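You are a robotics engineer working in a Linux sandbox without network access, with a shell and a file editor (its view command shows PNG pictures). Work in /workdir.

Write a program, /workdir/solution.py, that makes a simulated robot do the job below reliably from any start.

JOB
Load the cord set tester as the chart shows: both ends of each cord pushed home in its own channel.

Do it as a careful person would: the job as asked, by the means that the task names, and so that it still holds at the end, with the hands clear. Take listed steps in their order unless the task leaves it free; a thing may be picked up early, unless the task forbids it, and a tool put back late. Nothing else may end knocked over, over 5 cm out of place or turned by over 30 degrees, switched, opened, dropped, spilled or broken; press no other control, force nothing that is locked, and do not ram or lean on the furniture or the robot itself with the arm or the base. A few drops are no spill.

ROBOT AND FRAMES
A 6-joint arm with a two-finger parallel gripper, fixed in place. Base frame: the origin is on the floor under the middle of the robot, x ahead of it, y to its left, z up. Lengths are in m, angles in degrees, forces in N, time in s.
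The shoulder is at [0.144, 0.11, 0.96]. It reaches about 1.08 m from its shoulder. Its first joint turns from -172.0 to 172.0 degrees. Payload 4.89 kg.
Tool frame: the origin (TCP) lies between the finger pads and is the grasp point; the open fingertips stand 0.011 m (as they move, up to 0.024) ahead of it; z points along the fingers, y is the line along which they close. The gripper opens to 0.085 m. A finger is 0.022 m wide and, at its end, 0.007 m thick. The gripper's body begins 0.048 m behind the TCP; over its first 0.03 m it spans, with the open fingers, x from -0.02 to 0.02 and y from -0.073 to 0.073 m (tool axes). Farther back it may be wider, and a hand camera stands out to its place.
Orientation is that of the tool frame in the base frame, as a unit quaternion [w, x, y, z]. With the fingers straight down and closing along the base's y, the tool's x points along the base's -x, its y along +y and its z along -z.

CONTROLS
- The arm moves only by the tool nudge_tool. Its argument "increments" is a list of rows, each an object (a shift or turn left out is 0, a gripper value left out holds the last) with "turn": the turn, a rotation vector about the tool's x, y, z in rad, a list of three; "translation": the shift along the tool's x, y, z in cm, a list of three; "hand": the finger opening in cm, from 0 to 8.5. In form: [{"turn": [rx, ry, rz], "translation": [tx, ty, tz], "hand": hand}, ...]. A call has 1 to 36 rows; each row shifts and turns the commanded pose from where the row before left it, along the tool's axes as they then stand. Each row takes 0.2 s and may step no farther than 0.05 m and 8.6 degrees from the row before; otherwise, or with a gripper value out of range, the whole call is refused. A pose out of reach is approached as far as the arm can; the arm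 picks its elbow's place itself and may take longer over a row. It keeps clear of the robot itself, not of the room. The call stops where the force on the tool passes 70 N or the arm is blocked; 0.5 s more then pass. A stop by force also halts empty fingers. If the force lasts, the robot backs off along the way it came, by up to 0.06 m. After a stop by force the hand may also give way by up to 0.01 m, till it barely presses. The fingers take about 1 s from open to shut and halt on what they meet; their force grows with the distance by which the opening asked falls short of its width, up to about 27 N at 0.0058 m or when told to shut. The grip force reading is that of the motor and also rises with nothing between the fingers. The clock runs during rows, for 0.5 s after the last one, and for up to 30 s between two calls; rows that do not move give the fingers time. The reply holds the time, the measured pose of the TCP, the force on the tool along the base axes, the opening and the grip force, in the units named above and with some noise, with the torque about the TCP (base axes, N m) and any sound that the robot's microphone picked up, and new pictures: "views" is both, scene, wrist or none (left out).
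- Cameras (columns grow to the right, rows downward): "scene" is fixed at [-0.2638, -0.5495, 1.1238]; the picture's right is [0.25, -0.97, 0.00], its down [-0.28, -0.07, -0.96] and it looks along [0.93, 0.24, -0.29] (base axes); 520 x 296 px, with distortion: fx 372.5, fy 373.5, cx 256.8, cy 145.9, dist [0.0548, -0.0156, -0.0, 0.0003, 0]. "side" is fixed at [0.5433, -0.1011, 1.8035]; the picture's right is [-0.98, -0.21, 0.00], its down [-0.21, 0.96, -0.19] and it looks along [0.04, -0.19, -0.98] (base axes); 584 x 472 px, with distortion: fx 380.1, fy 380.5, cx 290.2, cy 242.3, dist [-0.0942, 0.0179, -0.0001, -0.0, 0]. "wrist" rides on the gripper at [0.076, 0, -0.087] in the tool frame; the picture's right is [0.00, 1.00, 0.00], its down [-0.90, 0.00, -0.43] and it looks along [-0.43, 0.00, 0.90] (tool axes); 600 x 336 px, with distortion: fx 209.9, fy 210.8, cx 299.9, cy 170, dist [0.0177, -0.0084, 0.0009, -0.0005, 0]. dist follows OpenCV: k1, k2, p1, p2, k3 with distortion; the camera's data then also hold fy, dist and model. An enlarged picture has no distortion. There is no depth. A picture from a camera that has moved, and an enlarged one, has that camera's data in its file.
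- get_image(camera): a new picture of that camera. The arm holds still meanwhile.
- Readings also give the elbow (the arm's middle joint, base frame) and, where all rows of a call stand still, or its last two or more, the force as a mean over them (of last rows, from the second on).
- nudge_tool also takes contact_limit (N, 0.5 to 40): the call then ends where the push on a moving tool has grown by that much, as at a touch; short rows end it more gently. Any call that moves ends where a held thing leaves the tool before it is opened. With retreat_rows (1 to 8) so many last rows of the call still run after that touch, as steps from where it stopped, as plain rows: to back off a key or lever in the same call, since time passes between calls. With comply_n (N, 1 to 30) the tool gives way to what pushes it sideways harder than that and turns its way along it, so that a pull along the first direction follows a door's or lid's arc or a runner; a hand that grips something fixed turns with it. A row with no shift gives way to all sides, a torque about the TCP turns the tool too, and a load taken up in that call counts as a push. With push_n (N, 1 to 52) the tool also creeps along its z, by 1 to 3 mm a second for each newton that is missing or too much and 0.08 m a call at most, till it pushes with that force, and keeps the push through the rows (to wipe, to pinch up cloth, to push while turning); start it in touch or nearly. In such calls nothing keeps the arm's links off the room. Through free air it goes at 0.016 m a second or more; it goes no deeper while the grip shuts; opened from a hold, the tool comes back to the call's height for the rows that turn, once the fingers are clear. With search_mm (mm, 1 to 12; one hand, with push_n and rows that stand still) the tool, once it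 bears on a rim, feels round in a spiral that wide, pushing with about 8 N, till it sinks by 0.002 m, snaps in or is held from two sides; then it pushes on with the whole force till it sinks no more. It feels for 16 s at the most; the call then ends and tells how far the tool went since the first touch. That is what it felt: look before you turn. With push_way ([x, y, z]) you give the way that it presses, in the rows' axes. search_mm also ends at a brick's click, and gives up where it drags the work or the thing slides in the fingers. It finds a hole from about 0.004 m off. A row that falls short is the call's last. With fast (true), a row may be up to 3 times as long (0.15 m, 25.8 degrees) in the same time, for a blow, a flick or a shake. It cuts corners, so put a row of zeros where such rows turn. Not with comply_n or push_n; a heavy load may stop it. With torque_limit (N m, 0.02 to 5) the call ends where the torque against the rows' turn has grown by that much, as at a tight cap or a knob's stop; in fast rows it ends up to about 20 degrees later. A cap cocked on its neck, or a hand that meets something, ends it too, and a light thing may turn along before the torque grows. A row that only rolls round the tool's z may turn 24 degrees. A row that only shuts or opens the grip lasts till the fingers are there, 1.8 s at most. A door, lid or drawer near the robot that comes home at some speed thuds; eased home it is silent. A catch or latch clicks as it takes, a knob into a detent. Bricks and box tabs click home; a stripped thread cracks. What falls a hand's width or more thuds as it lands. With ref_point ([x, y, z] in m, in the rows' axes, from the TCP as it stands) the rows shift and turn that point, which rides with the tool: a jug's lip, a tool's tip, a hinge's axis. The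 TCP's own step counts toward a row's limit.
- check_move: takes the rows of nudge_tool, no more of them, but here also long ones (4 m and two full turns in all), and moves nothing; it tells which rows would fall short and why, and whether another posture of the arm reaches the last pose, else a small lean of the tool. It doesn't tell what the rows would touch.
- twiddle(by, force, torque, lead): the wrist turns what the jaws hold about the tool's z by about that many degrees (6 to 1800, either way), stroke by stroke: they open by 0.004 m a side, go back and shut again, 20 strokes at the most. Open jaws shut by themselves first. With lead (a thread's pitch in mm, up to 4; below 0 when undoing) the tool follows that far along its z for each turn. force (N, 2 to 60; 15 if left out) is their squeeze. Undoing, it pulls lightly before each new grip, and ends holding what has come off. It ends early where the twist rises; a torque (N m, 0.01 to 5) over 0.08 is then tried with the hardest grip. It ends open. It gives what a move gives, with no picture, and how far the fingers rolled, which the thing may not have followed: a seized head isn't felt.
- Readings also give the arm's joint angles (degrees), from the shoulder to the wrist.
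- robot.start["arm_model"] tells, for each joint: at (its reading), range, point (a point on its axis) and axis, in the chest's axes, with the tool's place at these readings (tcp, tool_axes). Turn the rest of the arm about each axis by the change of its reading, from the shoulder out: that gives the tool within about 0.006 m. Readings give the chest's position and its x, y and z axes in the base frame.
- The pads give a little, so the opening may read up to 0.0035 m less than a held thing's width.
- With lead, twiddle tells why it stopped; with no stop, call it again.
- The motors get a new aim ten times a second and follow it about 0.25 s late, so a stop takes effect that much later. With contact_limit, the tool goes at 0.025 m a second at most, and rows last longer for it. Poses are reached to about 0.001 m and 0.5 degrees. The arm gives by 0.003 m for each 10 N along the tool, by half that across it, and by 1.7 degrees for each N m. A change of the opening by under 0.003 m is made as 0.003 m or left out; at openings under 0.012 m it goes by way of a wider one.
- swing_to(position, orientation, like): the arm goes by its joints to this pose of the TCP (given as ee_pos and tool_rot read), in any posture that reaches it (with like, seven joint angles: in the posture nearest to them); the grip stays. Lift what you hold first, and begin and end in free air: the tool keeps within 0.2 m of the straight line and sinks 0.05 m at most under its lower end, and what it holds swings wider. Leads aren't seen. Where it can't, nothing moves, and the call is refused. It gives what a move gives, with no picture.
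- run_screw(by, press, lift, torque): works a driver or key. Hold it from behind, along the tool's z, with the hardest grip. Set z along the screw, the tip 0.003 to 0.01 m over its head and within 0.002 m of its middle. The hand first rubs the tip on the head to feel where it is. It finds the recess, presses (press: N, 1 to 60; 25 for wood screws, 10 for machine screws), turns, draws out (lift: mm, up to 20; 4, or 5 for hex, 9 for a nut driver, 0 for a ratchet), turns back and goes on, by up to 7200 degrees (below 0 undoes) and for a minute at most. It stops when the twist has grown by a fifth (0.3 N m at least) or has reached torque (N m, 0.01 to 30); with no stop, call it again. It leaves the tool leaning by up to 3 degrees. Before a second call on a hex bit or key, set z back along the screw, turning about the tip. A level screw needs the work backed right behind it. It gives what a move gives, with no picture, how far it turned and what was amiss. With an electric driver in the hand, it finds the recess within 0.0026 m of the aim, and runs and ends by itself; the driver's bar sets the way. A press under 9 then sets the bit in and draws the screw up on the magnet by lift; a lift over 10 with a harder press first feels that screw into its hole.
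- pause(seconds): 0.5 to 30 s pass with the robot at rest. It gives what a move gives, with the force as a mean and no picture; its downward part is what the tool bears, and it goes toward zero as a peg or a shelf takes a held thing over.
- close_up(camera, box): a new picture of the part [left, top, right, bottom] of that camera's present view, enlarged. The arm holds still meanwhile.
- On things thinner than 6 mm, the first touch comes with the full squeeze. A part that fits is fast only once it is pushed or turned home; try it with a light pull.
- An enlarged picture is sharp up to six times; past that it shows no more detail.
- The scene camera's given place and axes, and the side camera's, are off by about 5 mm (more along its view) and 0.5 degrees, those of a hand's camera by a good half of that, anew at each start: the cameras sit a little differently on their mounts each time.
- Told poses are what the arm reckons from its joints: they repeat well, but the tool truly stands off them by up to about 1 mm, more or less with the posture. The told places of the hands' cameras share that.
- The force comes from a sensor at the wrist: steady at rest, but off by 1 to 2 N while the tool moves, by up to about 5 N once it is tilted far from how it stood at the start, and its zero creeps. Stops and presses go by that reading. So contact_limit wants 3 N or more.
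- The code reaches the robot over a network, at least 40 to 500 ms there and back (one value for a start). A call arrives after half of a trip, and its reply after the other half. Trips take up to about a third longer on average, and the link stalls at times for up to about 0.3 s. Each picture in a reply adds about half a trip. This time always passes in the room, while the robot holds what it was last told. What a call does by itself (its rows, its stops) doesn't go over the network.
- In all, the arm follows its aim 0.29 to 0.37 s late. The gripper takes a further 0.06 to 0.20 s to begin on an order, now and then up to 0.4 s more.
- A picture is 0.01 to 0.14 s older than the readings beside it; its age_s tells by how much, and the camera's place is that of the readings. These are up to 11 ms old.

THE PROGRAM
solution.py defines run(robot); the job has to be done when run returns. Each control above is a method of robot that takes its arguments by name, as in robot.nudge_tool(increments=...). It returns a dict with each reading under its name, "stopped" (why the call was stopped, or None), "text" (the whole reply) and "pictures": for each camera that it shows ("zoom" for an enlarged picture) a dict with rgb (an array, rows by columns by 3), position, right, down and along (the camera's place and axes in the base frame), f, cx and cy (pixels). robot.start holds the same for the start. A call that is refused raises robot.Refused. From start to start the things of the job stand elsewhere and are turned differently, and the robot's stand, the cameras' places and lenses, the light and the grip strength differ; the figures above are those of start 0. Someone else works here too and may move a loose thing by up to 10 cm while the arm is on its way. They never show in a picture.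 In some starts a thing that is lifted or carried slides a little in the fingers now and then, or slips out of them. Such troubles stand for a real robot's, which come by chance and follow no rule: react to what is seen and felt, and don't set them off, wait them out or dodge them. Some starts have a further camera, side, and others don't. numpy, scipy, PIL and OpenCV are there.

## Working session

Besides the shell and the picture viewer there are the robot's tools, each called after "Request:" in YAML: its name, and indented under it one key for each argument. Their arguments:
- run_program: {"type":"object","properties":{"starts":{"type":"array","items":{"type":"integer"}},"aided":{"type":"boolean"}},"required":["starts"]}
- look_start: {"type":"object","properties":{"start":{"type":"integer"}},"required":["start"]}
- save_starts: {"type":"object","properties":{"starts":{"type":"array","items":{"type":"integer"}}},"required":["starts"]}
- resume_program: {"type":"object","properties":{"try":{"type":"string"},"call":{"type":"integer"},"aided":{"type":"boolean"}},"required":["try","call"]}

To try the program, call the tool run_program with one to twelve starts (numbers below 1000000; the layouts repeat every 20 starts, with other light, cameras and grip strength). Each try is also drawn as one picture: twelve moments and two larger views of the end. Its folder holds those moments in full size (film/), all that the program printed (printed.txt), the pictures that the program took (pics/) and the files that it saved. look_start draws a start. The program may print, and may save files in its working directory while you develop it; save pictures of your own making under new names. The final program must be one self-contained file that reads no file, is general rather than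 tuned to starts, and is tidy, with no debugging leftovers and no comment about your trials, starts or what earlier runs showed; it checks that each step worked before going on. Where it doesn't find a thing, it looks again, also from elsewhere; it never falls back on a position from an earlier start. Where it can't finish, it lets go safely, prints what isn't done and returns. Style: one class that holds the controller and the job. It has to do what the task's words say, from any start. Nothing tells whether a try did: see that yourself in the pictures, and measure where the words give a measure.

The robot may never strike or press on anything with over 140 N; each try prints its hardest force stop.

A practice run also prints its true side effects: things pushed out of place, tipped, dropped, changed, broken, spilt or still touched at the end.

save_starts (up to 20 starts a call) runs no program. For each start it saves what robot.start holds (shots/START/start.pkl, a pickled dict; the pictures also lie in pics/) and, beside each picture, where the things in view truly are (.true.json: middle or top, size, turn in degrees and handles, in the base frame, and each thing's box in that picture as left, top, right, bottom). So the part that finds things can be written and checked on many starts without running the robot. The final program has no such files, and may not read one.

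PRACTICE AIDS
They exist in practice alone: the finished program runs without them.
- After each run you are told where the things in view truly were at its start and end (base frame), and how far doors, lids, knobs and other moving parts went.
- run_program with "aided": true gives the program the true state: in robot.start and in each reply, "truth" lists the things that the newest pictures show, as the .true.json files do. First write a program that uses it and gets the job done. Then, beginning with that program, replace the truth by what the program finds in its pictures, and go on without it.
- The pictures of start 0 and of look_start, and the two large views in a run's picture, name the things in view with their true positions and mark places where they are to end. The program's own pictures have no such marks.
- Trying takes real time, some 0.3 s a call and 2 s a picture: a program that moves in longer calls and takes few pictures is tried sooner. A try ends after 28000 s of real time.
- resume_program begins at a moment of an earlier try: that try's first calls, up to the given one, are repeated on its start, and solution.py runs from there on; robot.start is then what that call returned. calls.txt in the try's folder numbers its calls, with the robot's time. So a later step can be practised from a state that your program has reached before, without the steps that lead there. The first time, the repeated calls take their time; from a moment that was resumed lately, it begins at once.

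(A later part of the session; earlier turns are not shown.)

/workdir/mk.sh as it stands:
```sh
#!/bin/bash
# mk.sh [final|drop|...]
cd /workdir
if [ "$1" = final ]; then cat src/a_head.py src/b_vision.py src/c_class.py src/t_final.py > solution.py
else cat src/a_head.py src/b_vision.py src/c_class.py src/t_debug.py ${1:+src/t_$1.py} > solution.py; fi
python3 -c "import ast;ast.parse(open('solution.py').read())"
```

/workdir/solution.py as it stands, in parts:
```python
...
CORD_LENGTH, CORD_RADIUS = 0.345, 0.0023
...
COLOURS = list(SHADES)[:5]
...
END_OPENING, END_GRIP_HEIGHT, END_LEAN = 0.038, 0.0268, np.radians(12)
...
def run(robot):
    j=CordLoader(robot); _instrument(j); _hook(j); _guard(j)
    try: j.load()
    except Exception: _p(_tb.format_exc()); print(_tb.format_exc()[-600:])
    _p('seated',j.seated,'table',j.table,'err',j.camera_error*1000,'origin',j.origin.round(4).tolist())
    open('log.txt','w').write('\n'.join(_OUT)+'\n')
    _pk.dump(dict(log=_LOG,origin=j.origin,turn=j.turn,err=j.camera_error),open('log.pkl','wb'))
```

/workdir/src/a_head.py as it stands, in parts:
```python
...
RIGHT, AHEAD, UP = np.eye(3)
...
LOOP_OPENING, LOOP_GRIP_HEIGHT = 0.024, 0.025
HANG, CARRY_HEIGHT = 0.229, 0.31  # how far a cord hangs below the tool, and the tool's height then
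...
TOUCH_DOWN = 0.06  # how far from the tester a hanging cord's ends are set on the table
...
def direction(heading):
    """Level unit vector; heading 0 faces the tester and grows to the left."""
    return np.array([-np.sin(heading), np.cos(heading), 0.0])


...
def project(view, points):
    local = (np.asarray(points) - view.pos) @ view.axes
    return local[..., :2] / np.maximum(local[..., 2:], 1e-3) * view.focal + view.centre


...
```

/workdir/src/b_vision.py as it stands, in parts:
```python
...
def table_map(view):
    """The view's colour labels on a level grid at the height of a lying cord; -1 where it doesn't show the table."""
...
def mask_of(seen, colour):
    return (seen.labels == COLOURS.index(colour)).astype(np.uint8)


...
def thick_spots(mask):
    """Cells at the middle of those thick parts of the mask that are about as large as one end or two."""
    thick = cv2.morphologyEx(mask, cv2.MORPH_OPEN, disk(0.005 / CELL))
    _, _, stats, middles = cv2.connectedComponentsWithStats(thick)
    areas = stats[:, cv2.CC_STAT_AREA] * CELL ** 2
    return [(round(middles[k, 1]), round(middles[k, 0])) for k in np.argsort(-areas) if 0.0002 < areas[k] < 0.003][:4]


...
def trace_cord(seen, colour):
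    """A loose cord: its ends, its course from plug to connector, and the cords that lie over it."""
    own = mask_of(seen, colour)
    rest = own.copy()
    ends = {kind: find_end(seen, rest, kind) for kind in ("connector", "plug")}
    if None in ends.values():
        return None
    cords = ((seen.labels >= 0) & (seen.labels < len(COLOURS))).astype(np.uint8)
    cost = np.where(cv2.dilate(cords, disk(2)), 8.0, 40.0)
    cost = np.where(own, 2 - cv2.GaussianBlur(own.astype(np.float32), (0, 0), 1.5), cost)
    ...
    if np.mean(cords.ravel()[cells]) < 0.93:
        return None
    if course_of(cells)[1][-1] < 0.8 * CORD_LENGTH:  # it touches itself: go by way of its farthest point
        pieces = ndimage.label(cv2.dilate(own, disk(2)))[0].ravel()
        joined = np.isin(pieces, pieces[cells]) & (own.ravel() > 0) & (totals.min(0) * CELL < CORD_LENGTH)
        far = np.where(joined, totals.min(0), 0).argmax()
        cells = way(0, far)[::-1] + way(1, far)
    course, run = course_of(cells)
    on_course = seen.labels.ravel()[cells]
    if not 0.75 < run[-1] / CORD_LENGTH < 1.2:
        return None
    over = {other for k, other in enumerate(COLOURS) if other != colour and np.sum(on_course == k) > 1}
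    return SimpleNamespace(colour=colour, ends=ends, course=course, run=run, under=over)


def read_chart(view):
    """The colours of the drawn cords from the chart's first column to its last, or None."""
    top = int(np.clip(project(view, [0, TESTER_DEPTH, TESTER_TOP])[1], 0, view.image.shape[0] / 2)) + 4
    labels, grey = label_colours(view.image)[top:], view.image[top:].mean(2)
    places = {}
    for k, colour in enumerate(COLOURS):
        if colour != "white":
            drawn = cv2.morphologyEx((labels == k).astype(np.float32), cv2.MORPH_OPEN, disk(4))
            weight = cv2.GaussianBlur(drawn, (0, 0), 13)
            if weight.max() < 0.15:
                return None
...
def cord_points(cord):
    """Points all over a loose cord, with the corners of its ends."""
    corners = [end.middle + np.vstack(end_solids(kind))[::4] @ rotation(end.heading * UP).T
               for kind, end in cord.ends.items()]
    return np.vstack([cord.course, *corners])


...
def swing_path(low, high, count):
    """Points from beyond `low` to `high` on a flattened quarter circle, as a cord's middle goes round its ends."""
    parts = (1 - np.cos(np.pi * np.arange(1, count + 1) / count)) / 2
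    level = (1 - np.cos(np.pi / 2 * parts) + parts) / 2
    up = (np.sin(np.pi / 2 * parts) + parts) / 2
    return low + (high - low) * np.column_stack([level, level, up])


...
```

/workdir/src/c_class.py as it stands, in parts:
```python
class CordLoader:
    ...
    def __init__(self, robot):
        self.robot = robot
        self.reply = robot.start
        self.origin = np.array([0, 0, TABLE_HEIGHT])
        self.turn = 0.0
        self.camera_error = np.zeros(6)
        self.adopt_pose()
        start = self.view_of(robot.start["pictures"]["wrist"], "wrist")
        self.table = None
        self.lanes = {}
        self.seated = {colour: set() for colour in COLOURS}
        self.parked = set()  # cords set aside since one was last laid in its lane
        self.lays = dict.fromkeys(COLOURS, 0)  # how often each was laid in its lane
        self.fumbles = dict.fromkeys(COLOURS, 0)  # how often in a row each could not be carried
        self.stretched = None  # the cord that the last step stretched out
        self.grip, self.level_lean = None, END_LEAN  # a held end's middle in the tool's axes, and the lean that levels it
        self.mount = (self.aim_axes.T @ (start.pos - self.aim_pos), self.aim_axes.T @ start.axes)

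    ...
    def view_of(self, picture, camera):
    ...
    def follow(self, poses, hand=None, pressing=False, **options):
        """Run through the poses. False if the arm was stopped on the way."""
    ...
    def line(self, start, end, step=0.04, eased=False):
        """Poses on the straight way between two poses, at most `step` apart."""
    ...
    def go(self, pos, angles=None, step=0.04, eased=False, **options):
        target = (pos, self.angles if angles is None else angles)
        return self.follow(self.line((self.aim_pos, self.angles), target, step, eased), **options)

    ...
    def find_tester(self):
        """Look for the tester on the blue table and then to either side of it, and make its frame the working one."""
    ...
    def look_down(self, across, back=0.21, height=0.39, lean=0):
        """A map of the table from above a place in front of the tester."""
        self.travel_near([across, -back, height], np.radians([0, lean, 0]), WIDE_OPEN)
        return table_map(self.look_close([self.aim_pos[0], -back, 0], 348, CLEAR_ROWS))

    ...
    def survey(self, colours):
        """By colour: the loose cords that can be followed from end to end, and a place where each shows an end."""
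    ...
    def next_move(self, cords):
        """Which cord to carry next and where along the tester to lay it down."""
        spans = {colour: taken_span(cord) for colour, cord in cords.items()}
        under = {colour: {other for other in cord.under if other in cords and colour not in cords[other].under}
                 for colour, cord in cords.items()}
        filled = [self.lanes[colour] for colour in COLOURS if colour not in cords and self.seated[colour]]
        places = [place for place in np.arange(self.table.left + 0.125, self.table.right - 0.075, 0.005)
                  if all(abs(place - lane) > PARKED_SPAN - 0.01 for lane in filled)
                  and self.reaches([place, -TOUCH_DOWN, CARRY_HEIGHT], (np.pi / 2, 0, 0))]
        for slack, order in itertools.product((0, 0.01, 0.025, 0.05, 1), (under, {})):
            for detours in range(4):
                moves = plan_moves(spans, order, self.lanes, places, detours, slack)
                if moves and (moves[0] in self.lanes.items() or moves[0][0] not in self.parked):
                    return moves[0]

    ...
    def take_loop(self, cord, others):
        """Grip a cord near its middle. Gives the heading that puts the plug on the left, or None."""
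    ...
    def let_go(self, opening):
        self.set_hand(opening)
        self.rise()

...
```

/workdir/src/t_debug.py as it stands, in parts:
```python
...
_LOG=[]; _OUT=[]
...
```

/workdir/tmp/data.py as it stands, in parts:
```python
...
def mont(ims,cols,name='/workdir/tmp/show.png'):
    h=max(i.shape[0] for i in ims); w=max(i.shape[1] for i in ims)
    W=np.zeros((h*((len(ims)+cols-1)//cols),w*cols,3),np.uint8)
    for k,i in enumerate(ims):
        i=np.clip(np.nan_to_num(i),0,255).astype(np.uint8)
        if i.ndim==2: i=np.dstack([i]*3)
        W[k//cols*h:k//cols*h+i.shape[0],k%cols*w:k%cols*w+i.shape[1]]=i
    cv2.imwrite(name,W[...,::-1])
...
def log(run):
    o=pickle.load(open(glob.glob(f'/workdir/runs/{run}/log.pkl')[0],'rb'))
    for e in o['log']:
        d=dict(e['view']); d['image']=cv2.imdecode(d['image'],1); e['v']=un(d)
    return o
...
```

View /workdir/tmp/show.png

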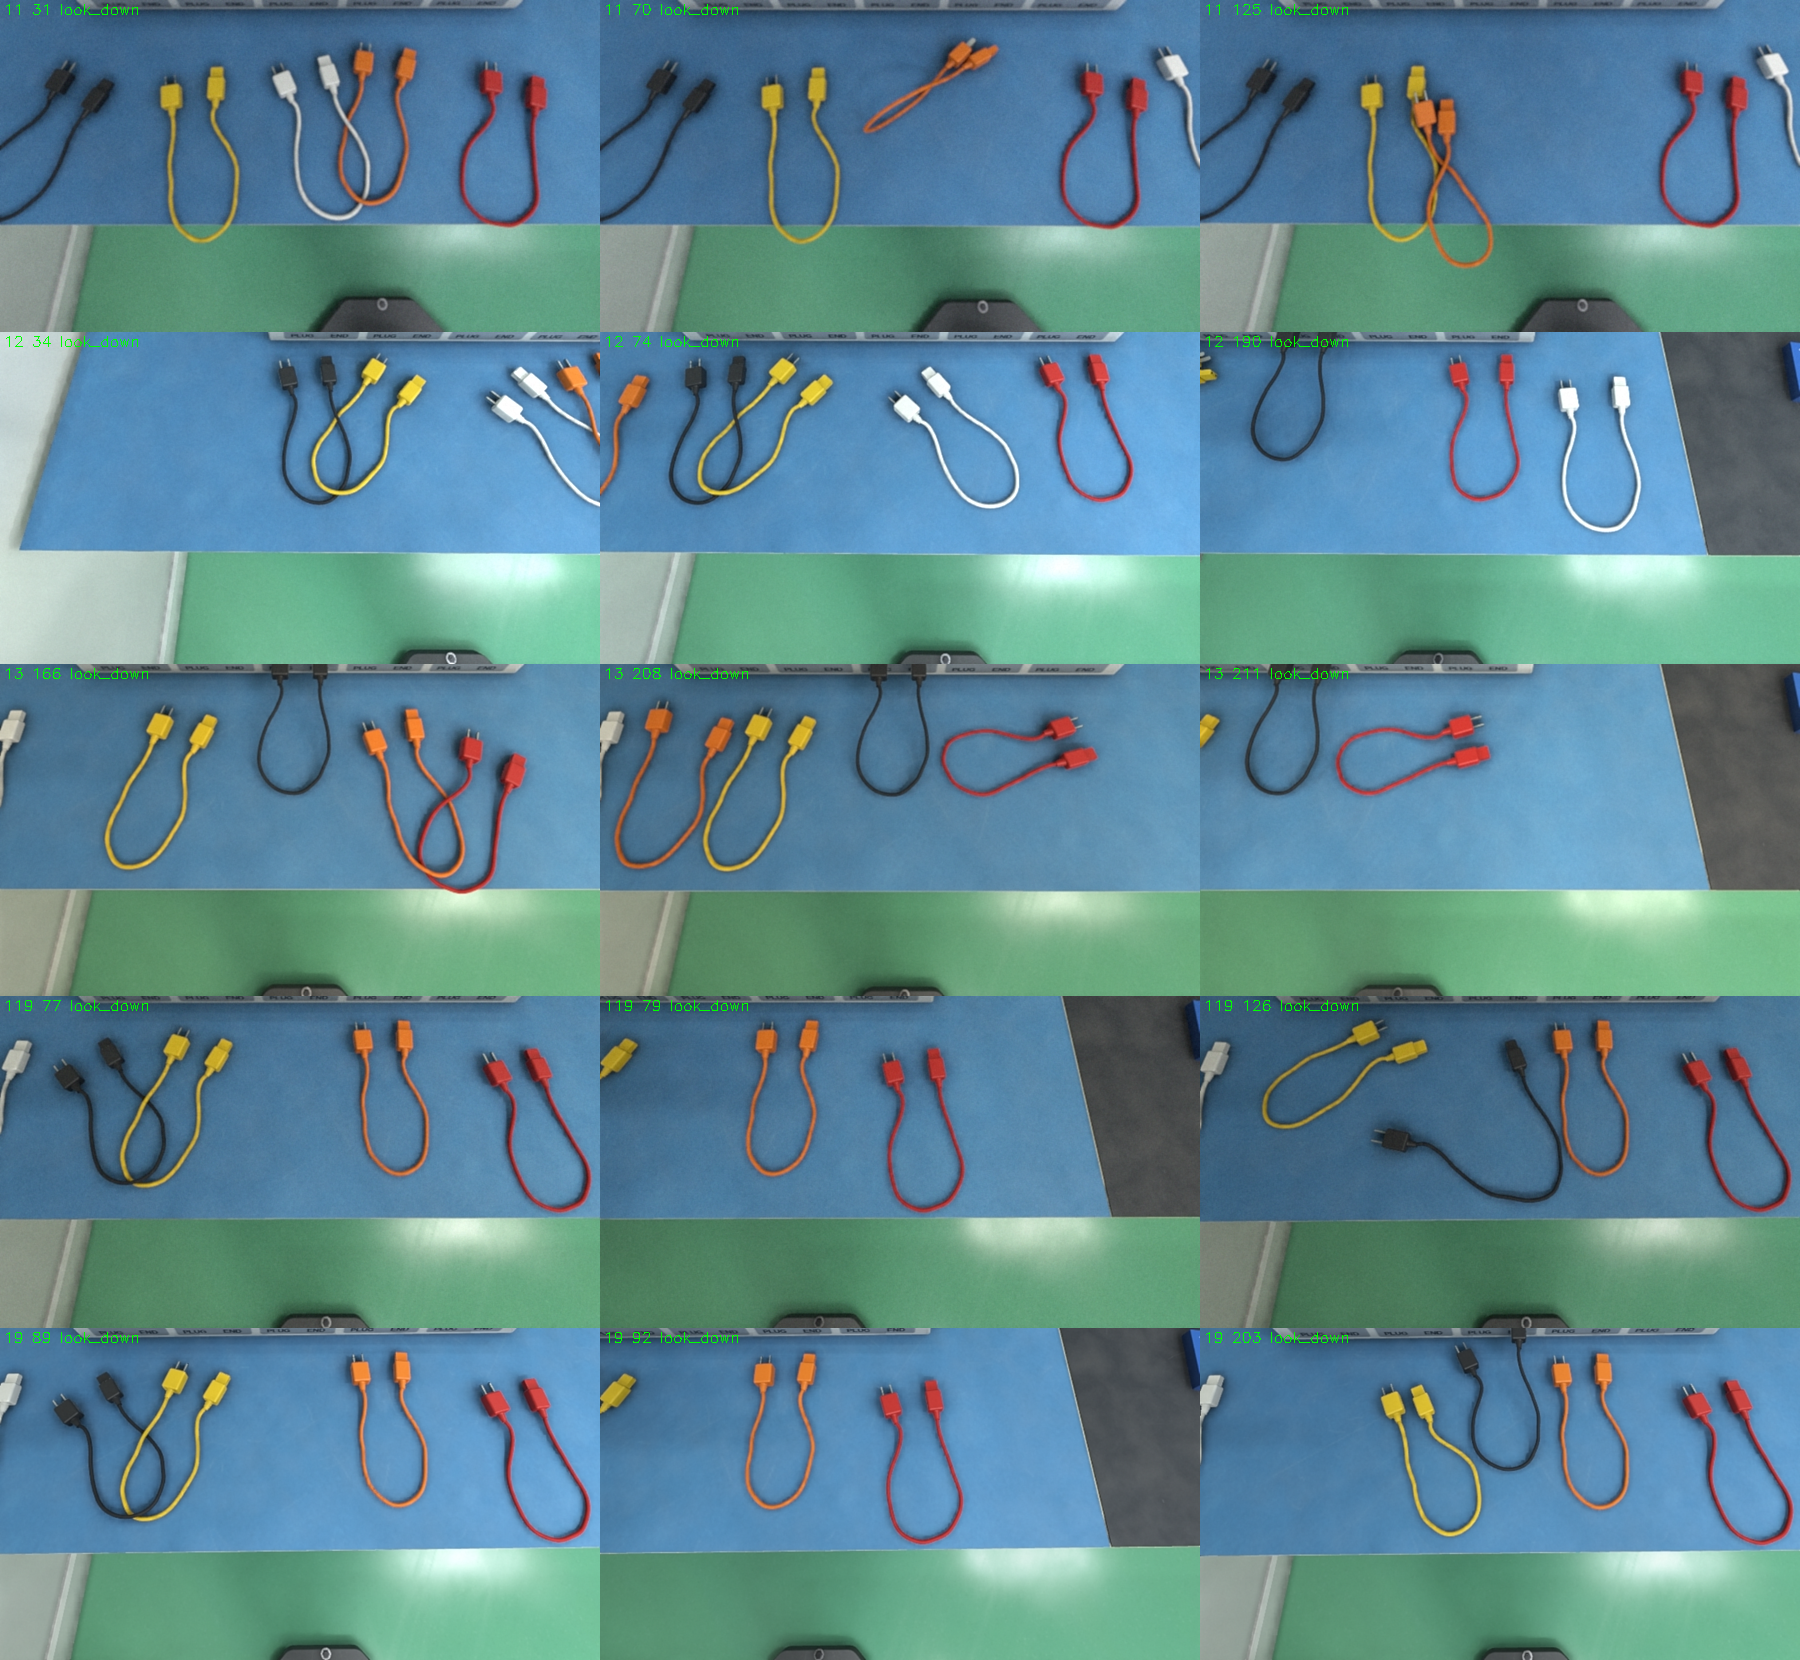

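```bash
cd /workdir && cp -r src src_v2 && python3 - <<'E'
import re
p='src/b_vision.py'; s=open(p).read()
s=s.replace('''    """A loose cord: its ends, its course from plug to connector, and the cords that lie over it."""''','''    """A loose cord: its ends, its course from plug to connector, and the colour label that shows along that."""''')
s=s.replace('''    on_course = seen.labels.ravel()[cells]
    if not 0.75 < run[-1] / CORD_LENGTH < 1.2:
        return None
    over = {other for k, other in enumerate(COLOURS) if other != colour and np.sum(on_course == k) > 1}
    return SimpleNamespace(colour=colour, ends=ends, course=course, run=run, under=over)
''','''    if not 0.75 < run[-1] / CORD_LENGTH < 1.2:
        return None
    return SimpleNamespace(colour=colour, ends=ends, course=course, run=run, shown=seen.labels.ravel()[cells])


def lies_under(cord, other):
    """Whether the other cord covers this one; of two that cover each other, the place nearest the loops counts."""
    loops = np.mean([each.course[len(each.course) // 2] for each in (cord, other)], 0)

    def nearest_cover(lower, upper):
        points = lower.course[lower.shown == COLOURS.index(upper.colour)]
        points = points[cKDTree(cord_points(upper)[:, :2]).query(points[:, :2])[0] < 0.008]
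        return np.linalg.norm(points - loops, axis=1).min() if len(points) > 1 else np.inf

    return nearest_cover(cord, other) < nearest_cover(other, cord)
''')
open(p,'w').write(s)
p='src/c_class.py'; s=open(p).read()
s=s.replace('''        under = {colour: {other for other in cord.under if other in cords and colour not in cords[other].under}
                 for colour, cord in cords.items()}
''','''        under = {colour: {other for other in cords if lies_under(cord, cords[other])} for colour, cord in cords.items()}
''')
s=s.replace('''        self.grip, self.level_lean = None, END_LEAN  # a held end's middle in the tool's axes, and the lean that levels it
''','''        self.grip = None  # a held end's middle in the tool's axes
        self.level_lean = END_LEAN  # the tool's lean at which that end is level
''')
open(p,'w').write(s)
E
./mk.sh; cd tmp; cat > ov.py <<'E'
from data import *
import solution as S
runs='016_start100 016_start101 011_start2 016_start103 016_start104 016_start105 016_start106 016_start107 016_start108 016_start109 016_start110 011_start11 015_start31 011_start12 011_start13 016_start114 012_start15 012_start16 012_start17 012_start18 016_start119 012_start19'.split()
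for r in runs:
    o=log(r); es=[e for e in o['log'] if 'survey' in e['who'] or '<listcomp>' in e['who']][:3]
    maps=[S.table_map(e['v']) for e in es]
    res={}
    for c in S.COLOURS:
        ms=sorted([(abs(m.grid[sp][0]-m.view.pos[0]),i) for i,m in enumerate(maps) for sp in S.thick_spots(S.mask_of(m,c))])
        for _,i in ms:
            k=S.trace_cord(maps[i],c)
            if k: res[c]=k; break
    print(r,len(res),[a[0]+'<'+b[0] for a in res for b in res if S.lies_under(res[a],res[b])])
E
python3 ov.py
```

```text
016_start100 5 []
016_start101 5 []
011_start2 5 []
016_start103 5 []
016_start104 5 []
016_start105 5 []
016_start106 5 []
016_start107 5 ['y<w']
016_start108 5 []
016_start109 5 ['w<y']
016_start110 5 []
011_start11 5 ['w<o']
015_start31 5 ['w<o']
011_start12 5 ['w<o', 'b<y']
011_start13 5 ['r<o', 'y<b']
016_start114 5 ['w<y']
012_start15 5 []
012_start16 5 []
012_start17 5 []
012_start18 5 []
016_start119 5 ['y<b']
012_start19 5 ['y<b']
```

```bash
cd /workdir && cat > src/t_clasp.py <<'E'

VARIANT=0
def _hook(j):
    def snap(point):
        plain=j.view_of(j.robot.start['pictures']['scene'],'scene'); _LOG.pop()
        c=project(plain,point); half=np.array([85,48]); c=np.clip(c,half,np.array([520,296])-half)
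        j.view_of(j.robot.close_up(camera='scene',box=[int(v) for v in (*(c-half),*(c+half))])['pictures']['zoom'],'scene')
    def work():
        j.find_tester()
        cords,places=j.survey(COLOURS)
        def covers(a,b): return np.sum((a.shown==COLOURS.index(b.colour))&(cKDTree(b.course).query(a.course)[0]<0.008))>1
        low,cord=[(a,b) for a in cords.values() for b in cords.values() if a is not b and lies_under(a,b) and covers(b,a)][0]
        final=j.take_loop(cord,[c for c in cords.values() if c is not cord])
        start, angles = j.aim_pos.copy(), j.angles
        foot = np.mean([end.middle + 0.02 * direction(end.heading) for end in cord.ends.values()], 0)
        top = np.array([foot[0], min(foot[1], -TOUCH_DOWN), start[2] + HANG - 0.02])
        at=np.array([foot[0],foot[1]-0.04,0.07])
        toward=np.sign(np.mean(low.course[:,0])-np.mean(cord.course[:,0]))*RIGHT
        if VARIANT==1: top=top-0.09*AHEAD
        if VARIANT==2: top=top+0.05*toward
        lift = [(pos, angles) for pos in swing_path(start, top, 14)]
        snap(at)
        for a,b in ((0,6),(6,9),(9,14)):
            j.follow(lift[a:b]); snap(at)
        j.go(np.array([*top[:2],0.275]),step=0.025); snap(at)
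        j.go(np.array([*top[:2],CARRY_HEIGHT]),step=0.025); snap(at)
        place=-0.45 if foot[0]>0 else 0.42
        over = (np.array([place, -0.13, CARRY_HEIGHT]), np.array([final, 0, 0]))
        L=j.line((j.aim_pos,j.angles),over,0.03,eased=True); n=len(L)//3
        j.follow(L[:n]); snap(at); j.follow(L[n:]); snap(at)
        j.go(np.array([place,-0.2,0.2]),step=0.02);j.go(np.array([place,-0.27,0.03]),step=0.02); j.let_go(LOOP_OPENING)
        j.look_down(foot[0])
    j.work=work
E
./mk.sh clasp
```

```text
(no output)
```

Request:
run_program:
  starts: [9,11,12,13,19]

```text
start 9: the program ran to its end; ended at 87 s after 53 calls; force stops 0; side effects: none; picture: runs/017_start9/film.png
truly, at the start (base frame, m): white cord middle [0.369, -0.348, 0.745]; white plug middle [0.457, -0.415, 0.749], turned -134.0 degrees; white connector middle [0.411, -0.454, 0.748], turned -144.0 degrees; orange cord middle [0.276, -0.453, 0.744]; orange plug middle [0.357, -0.532, 0.749], turned -148.0 degrees; orange connector middle [0.305, -0.562, 0.748], turned -156.0 degrees; black cord middle [0.544, -0.106, 0.744]; black plug middle [0.637, -0.171, 0.749], turned -132.0 degrees; black connector middle [0.59, -0.209, 0.748], turned -140.0 degrees; red cord middle [0.159, -0.547, 0.744]; red plug middle [0.255, -0.605, 0.749], turned -128.0 degrees; red connector middle [0.211, -0.646, 0.748], turned -136.0 degrees; yellow cord middle [0.425, -0.272, 0.746]; yellow plug middle [0.54, -0.303, 0.749], turned -122.0 degrees; yellow connector middle [0.499, -0.346, 0.748], turned -125.0 degrees
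truly, at the end (base frame, m): white cord middle [0.478, -0.341, 0.744]; white plug middle [0.472, -0.434, 0.749], turned 163.0 degrees; white connector middle [0.425, -0.455, 0.748], turned 161.0 degrees; orange cord middle [0.276, -0.453, 0.744]; orange plug middle [0.357, -0.532, 0.749], turned -148.0 degrees; orange connector middle [0.305, -0.562, 0.748], turned -156.0 degrees; black cord middle [0.544, -0.106, 0.744]; black plug middle [0.637, -0.171, 0.749], turned -132.0 degrees; black connector middle [0.59, -0.209, 0.748], turned -140.0 degrees; red cord middle [0.159, -0.547, 0.744]; red plug middle [0.255, -0.605, 0.749], turned -128.0 degrees; red connector middle [0.211, -0.646, 0.748], turned -135.0 degrees; yellow cord middle [0.066, -0.647, 0.747]; yellow plug middle [0.185, -0.678, 0.751], turned -136.0 degrees; yellow connector middle [0.085, -0.777, 0.749], turned -160.0 degrees
Not plugged in: white plug, white connector, orange plug, orange connector, black plug, black connector, red plug, red connector, yellow plug, yellow connector

start 11: the program ran to its end; ended at 75 s after 53 calls; force stops 0; side effects: none; picture: runs/017_start11/film.png
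truly, at the start (base frame, m): white cord middle [0.472, -0.227, 0.744]; white plug middle [0.584, -0.255, 0.749], turned -112.0 degrees; white connector middle [0.548, -0.307, 0.749], turned -121.0 degrees; orange cord middle [0.444, -0.281, 0.745]; orange plug middle [0.527, -0.356, 0.749], turned -146.0 degrees; orange connector middle [0.48, -0.391, 0.748], turned -155.0 degrees; black cord middle [0.74, 0.051, 0.744]; black plug middle [0.804, -0.042, 0.749], turned -153.0 degrees; black connector middle [0.747, -0.062, 0.748], turned -161.0 degrees; red cord middle [0.313, -0.37, 0.744]; red plug middle [0.386, -0.456, 0.749], turned -146.0 degrees; red connector middle [0.331, -0.481, 0.748], turned -154.0 degrees; yellow cord middle [0.571, -0.101, 0.744]; yellow plug middle [0.678, -0.136, 0.749], turned -125.0 degrees; yellow connector middle [0.645, -0.186, 0.748], turned -133.0 degrees
truly, at the end (base frame, m): white cord middle [0.496, -0.343, 0.744]; white plug middle [0.593, -0.266, 0.749], turned -54.0 degrees; white connector middle [0.602, -0.343, 0.748], turned -70.0 degrees; orange cord middle [0.52, -0.365, 0.769]; orange plug middle [0.494, -0.281, 0.75], turned 6.0 degrees; orange connector middle [0.518, -0.264, 0.749], turned 10.0 degrees; black cord middle [0.739, 0.05, 0.744]; black plug middle [0.804, -0.042, 0.749], turned -153.0 degrees; black connector middle [0.747, -0.062, 0.748], turned -161.0 degrees; red cord middle [0.313, -0.37, 0.744]; red plug middle [0.386, -0.456, 0.749], turned -146.0 degrees; red connector middle [0.331, -0.481, 0.748], turned -154.0 degrees; yellow cord middle [0.571, -0.101, 0.744]; yellow plug middle [0.678, -0.136, 0.749], turned -125.0 degrees; yellow connector middle [0.645, -0.186, 0.748],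 turned -133.0 degrees
Not plugged in: white plug, white connector, orange plug, orange connector, black plug, black connector, red plug, red connector, yellow plug, yellow connector

start 12: the program ran to its end; ended at 76 s after 53 calls; force stops 0; side effects: none; picture: runs/017_start12/film.png
truly, at the start (base frame, m): white cord middle [0.424, -0.406, 0.744]; white plug middle [0.535, -0.388, 0.749], turned -89.0 degrees; white connector middle [0.528, -0.447, 0.748], turned -97.0 degrees; orange cord middle [0.386, -0.462, 0.746]; orange plug middle [0.494, -0.497, 0.749], turned -123.0 degrees; orange connector middle [0.461, -0.548, 0.748], turned -130.0 degrees; black cord middle [0.681, -0.159, 0.744]; black plug middle [0.784, -0.205, 0.749], turned -122.0 degrees; black connector middle [0.746, -0.251, 0.749], turned -129.0 degrees; red cord middle [0.32, -0.528, 0.744]; red plug middle [0.424, -0.576, 0.749], turned -121.0 degrees; red connector middle [0.376, -0.627, 0.748], turned -135.0 degrees; yellow cord middle [0.651, -0.201, 0.745]; yellow plug middle [0.703, -0.303, 0.749], turned -169.0 degrees; yellow connector middle [0.644, -0.313, 0.748], turned -176.0 degrees
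truly, at the end (base frame, m): white cord middle [0.424, -0.406, 0.744]; white plug middle [0.535, -0.388, 0.749], turned -89.0 degrees; white connector middle [0.528, -0.447, 0.748], turned -97.0 degrees; orange cord middle [0.386, -0.462, 0.746]; orange plug middle [0.494, -0.497, 0.749], turned -123.0 degrees; orange connector middle [0.461, -0.548, 0.748], turned -130.0 degrees; black cord middle [0.668, -0.248, 0.744]; black plug middle [0.788, -0.216, 0.749], turned -76.0 degrees; black connector middle [0.764, -0.282, 0.748], turned -88.0 degrees; red cord middle [0.32, -0.528, 0.744]; red plug middle [0.424, -0.576, 0.749], turned -121.0 degrees; red connector middle [0.376, -0.627, 0.748], turned -135.0 degrees; yellow cord middle [0.135, -0.506, 0.767]; yellow plug middle [0.201, -0.553, 0.75], turned -158.0 degrees; yellow connector middle [0.154, -0.612, 0.748], turned -164.0 degrees
Not plugged in: white plug, white connector, orange plug, orange connector, black plug, black connector, red plug, red connector, yellow plug, yellow connector

start 13: the program ran to its end; ended at 87 s after 53 calls; force stops 0; side effects: none; picture: runs/017_start13/film.png
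truly, at the start (base frame, m): white cord middle [0.415, -0.432, 0.744]; white plug middle [0.524, -0.461, 0.749], turned -113.0 degrees; white connector middle [0.493, -0.512, 0.748], turned -121.0 degrees; orange cord middle [0.29, -0.496, 0.745]; orange plug middle [0.397, -0.527, 0.749], turned -119.0 degrees; orange connector middle [0.369, -0.58, 0.748], turned -133.0 degrees; black cord middle [0.558, -0.175, 0.745]; black plug middle [0.666, -0.21, 0.749], turned -112.0 degrees; black connector middle [0.632, -0.26, 0.748], turned -126.0 degrees; red cord middle [0.239, -0.511, 0.745]; red plug middle [0.296, -0.61, 0.749], turned -153.0 degrees; red connector middle [0.237, -0.621, 0.748], turned -166.0 degrees; yellow cord middle [0.542, -0.255, 0.744]; yellow plug middle [0.623, -0.333, 0.749], turned -151.0 degrees; yellow connector middle [0.571, -0.365, 0.748], turned -157.0 degrees
truly, at the end (base frame, m): white cord middle [0.415, -0.432, 0.744]; white plug middle [0.524, -0.461, 0.749], turned -113.0 degrees; white connector middle [0.493, -0.512, 0.748], turned -121.0 degrees; orange cord middle [0.656, 0.001, 0.769]; orange plug middle [0.742, -0.041, 0.749], turned -133.0 degrees; orange connector middle [0.677, -0.096, 0.748], turned -156.0 degrees; black cord middle [0.558, -0.175, 0.745]; black plug middle [0.666, -0.21, 0.749], turned -112.0 degrees; black connector middle [0.632, -0.26, 0.748], turned -126.0 degrees; red cord middle [0.336, -0.53, 0.744]; red plug middle [0.321, -0.639, 0.749], turned 163.0 degrees; red connector middle [0.256, -0.618, 0.748], turned 151.0 degrees; yellow cord middle [0.542, -0.255, 0.744]; yellow plug middle [0.623, -0.333, 0.749], turned -151.0 degrees; yellow connector middle [0.571, -0.365, 0.748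], turned -157.0 degrees
Not plugged in: white plug, white connector, orange plug, orange connector, black plug, black connector, red plug, red connector, yellow plug, yellow connector

start 19: the program ran to its end; ended at 148 s after 81 calls; force stops 0; side effects: none; picture: runs/017_start19/film.png
truly, at the start (base frame, m): white cord middle [0.432, -0.357, 0.744]; white plug middle [0.541, -0.387, 0.749], turned -114.0 degrees; white connector middle [0.509, -0.438, 0.748], turned -122.0 degrees; orange cord middle [0.373, -0.462, 0.744]; orange plug middle [0.474, -0.514, 0.749], turned -132.0 degrees; orange connector middle [0.433, -0.558, 0.748], turned -140.0 degrees; black cord middle [0.607, -0.202, 0.745]; black plug middle [0.721, -0.19, 0.749], turned -91.0 degrees; black connector middle [0.707, -0.249, 0.748], turned -99.0 degrees; red cord middle [0.208, -0.562, 0.744]; red plug middle [0.312, -0.608, 0.749], turned -120.0 degrees; red connector middle [0.273, -0.654, 0.748], turned -128.0 degrees; yellow cord middle [0.575, -0.24, 0.745]; yellow plug middle [0.653, -0.322, 0.749], turned -152.0 degrees; yellow connector middle [0.599, -0.35, 0.748], turned -160.0 degrees
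truly, at the end (base frame, m): white cord middle [0.432, -0.357, 0.744]; white plug middle [0.541, -0.387, 0.749], turned -114.0 degrees; white connector middle [0.509, -0.438, 0.748], turned -122.0 degrees; orange cord middle [0.373, -0.462, 0.744]; orange plug middle [0.474, -0.514, 0.749], turned -132.0 degrees; orange connector middle [0.433, -0.558, 0.748], turned -140.0 degrees; black cord middle [0.607, -0.202, 0.745]; black plug middle [0.721, -0.19, 0.749], turned -91.0 degrees; black connector middle [0.707, -0.249, 0.748], turned -99.0 degrees; red cord middle [0.208, -0.562, 0.744]; red plug middle [0.312, -0.608, 0.749], turned -120.0 degrees; red connector middle [0.273, -0.654, 0.748], turned -128.0 degrees; yellow cord middle [0.575, -0.24, 0.745]; yellow plug middle [0.653, -0.322, 0.749], turned -152.0 degrees; yellow connector middle [0.599, -0.35, 0.748], turned -160.0 degrees
Interrupted: list index out of range
Interrupted: list index out of range
Interrupted: list index out of range
Not plugged in: white plug, white connector, orange plug, orange connector, black plug, black connector, red plug, red connector, yellow plug, yellow connector
```

```bash
cd /workdir/tmp; cat > cl.py <<'E'
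from data import *
import re
ims=[]
for r in sys.argv[1:]:
    o=log(r); es=[e for e in o['log'] if 'snap' in e['who']]
    if not es: continue
    for e in es:
        ims.append(cv2.resize(e['v'].image.astype(np.uint8)[:,40:-40],(380,256),interpolation=cv2.INTER_AREA))
    cv2.putText(ims[-8],r,(3,14),0,0.5,(0,255,0),1)
    for e in ([e for e in o['log'] if 'survey' in e['who'] or '<listcomp>' in e['who']][1],o['log'][-1]):
        ims.append(cv2.resize(np.ascontiguousarray(e['v'].image.astype(np.uint8)[::-1,::-1]),(380,210),interpolation=cv2.INTER_AREA))
mont(ims,5)
E
python3 cl.py 017_start9 017_start11 017_start12 017_start13; tail -12 ../runs/017_start19/log.txt
```

```text
t127 calibrate [] -> True 
t139 survey  -> [['white', 'orange', 'black', 'red', 'yellow'], ['white', 'orange', 'black', 'red', 'yellow']] 
Traceback (most recent call last):
  File "solution.py", line 1180, in work
    try: w()
         ~^^
  File "solution.py", line 1201, in work
    low,cord=[(a,b) for a in cords.values() for b in cords.values() if a is not b and lies_under(a,b) and covers(b,a)][0]
             ~~~~~~~~~~~~~~~~~~~~~~~~~~~~~~~~~~~~~~~~~~~~~~~~~~~~~~~~~~~~~~~~~~~~~~~~~~~~~~~~~~~~~~~~~~~~~~~~~~~~~~~~~^^^
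IndexError: list index out of range

seated {'white': set(), 'orange': set(), 'black': set(), 'red': set(), 'yellow': set()} table namespace(left=np.float64(-0.6160793438730675), right=np.float64(0.5266406984104827), front=np.float64(-0.2944498421091678)) err [ 0.8  4.1  0.5  6.8  2.3 13.7] origin [0.5833, -0.4977, 0.74]Traceback (most recent call last):
  File "/workdir/tmp/cl.py", line 12, in <module>
    mont(ims,5)
    ~~~~^^^^^^^
  File "/workdir/tmp/data.py", line 10, in mont
    h=max(i.shape[0] for i in ims); w=max(i.shape[1] for i in ims)
ValueError: max() iterable argument is empty
```

View /workdir/tmp/show.png

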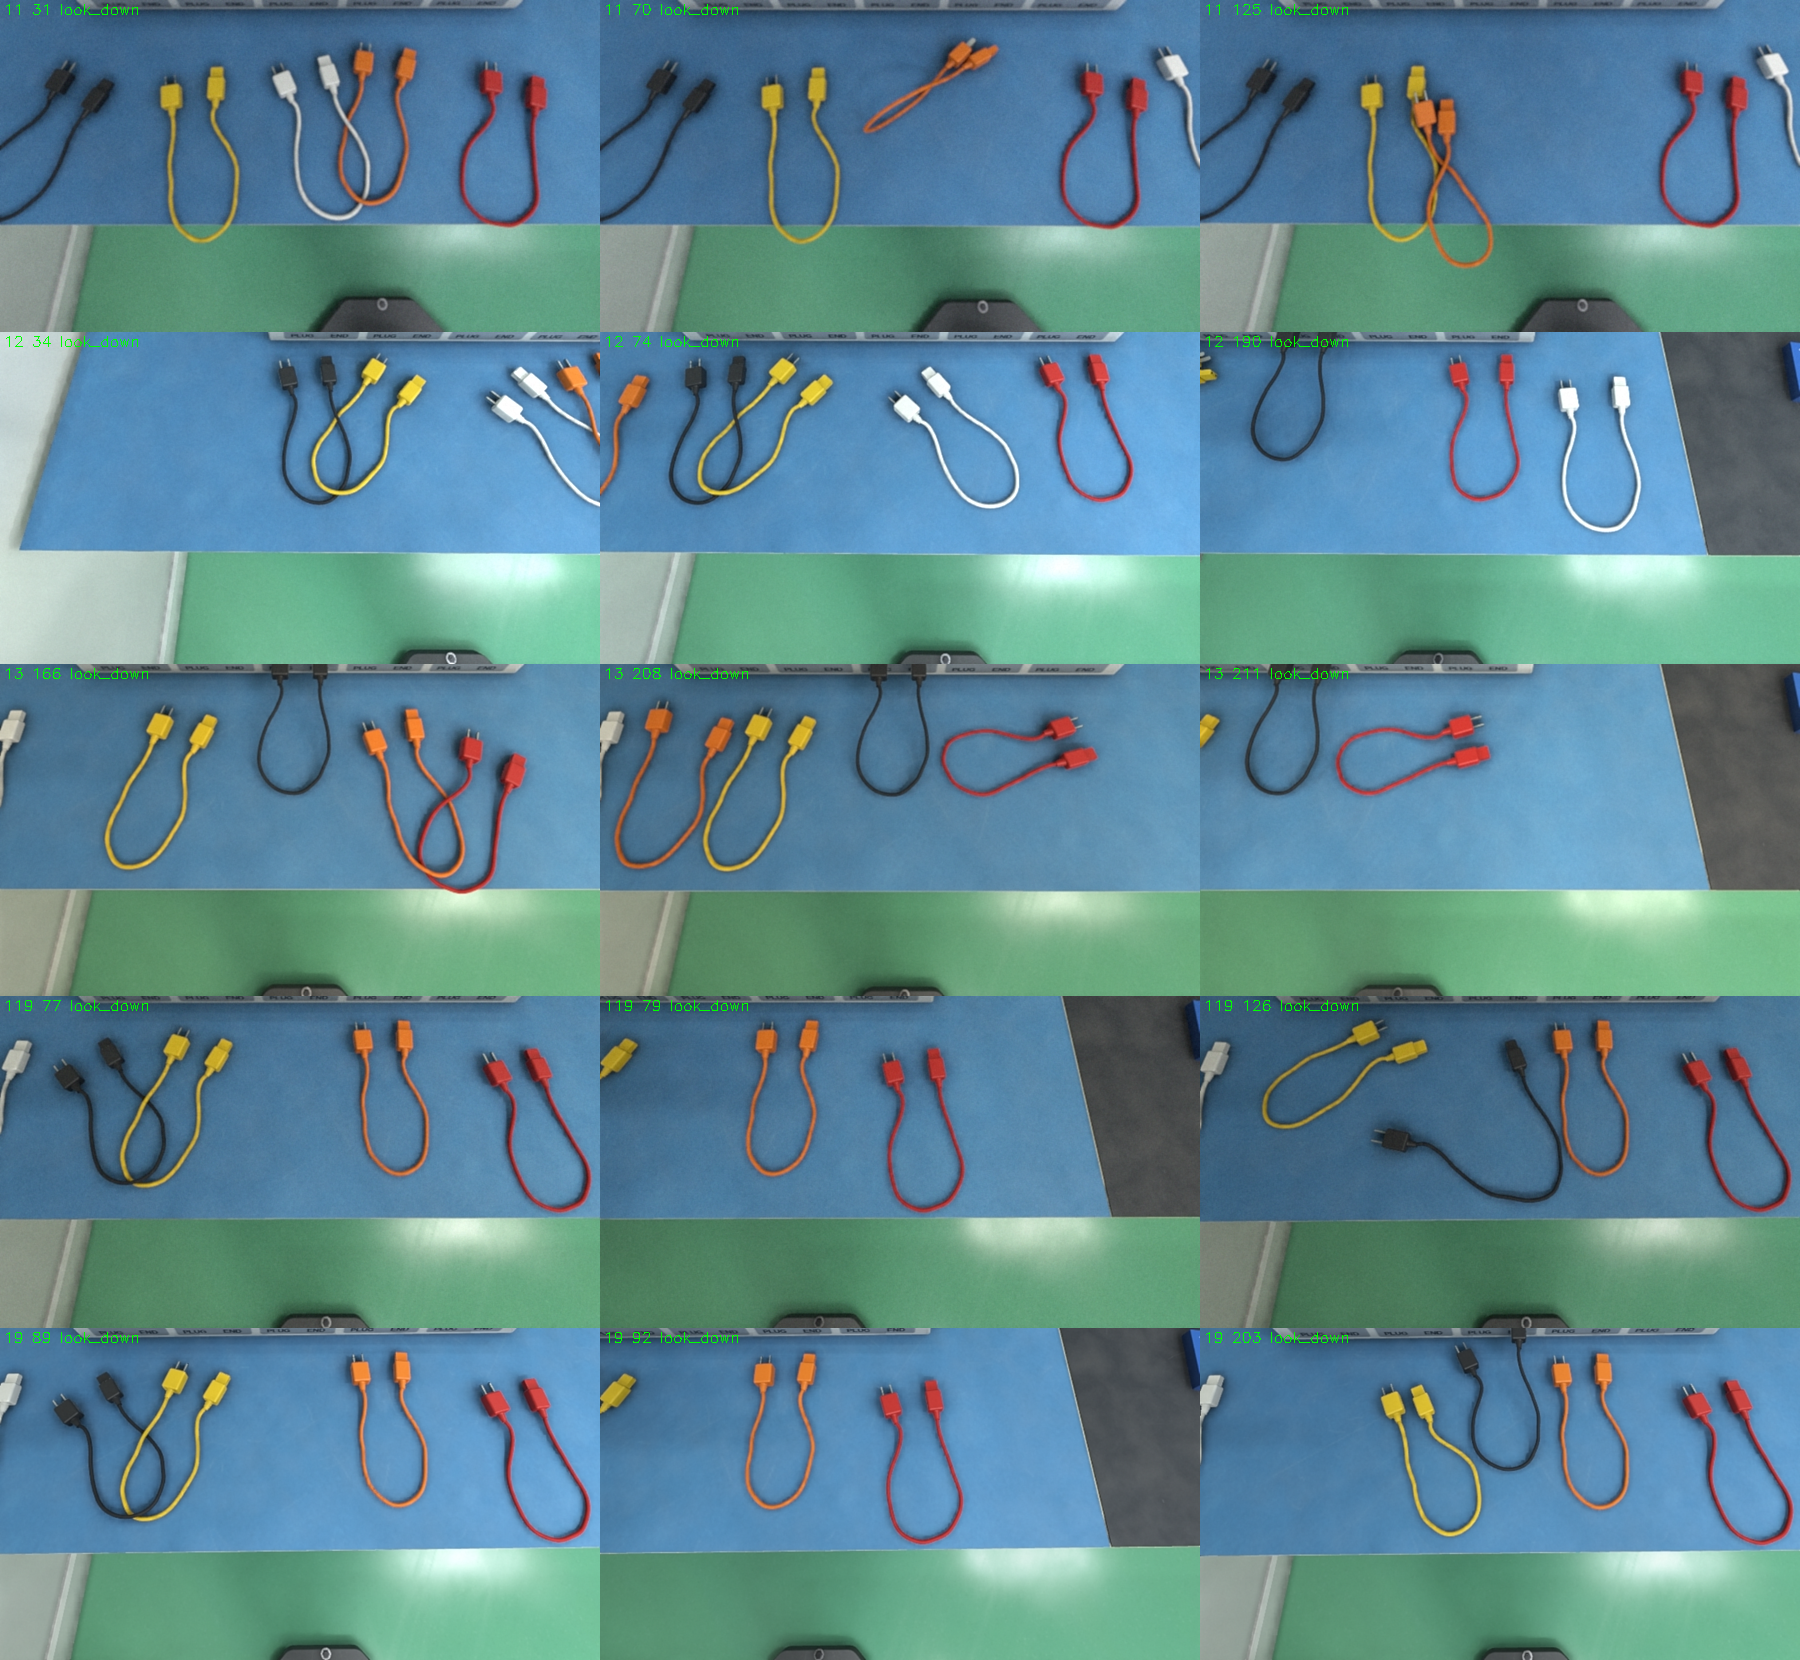

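```bash
cd /workdir/tmp; python3 -c "
from data import *
o=log('017_start9'); print([(round(e['t']),e['who'][:2]) for e in o['log'][10:]])"; sed -i "s/if 'snap' in e\['who'\]/if e['who'][0]=='work'/" cl.py; python3 cl.py 017_start9 017_start11 017_start12 017_start13
```

```text
[(29, ['look_down', 'survey']), (32, ['look_down', 'survey']), (34, ['look_down', 'survey']), (42, ['take_loop', 'w']), (50, ['work', 'work']), (52, ['work', 'work']), (54, ['work', 'work']), (56, ['work', 'work']), (58, ['work', 'work']), (60, ['work', 'work']), (63, ['work', 'work']), (68, ['work', 'work']), (82, ['look_down', 'work'])]
```

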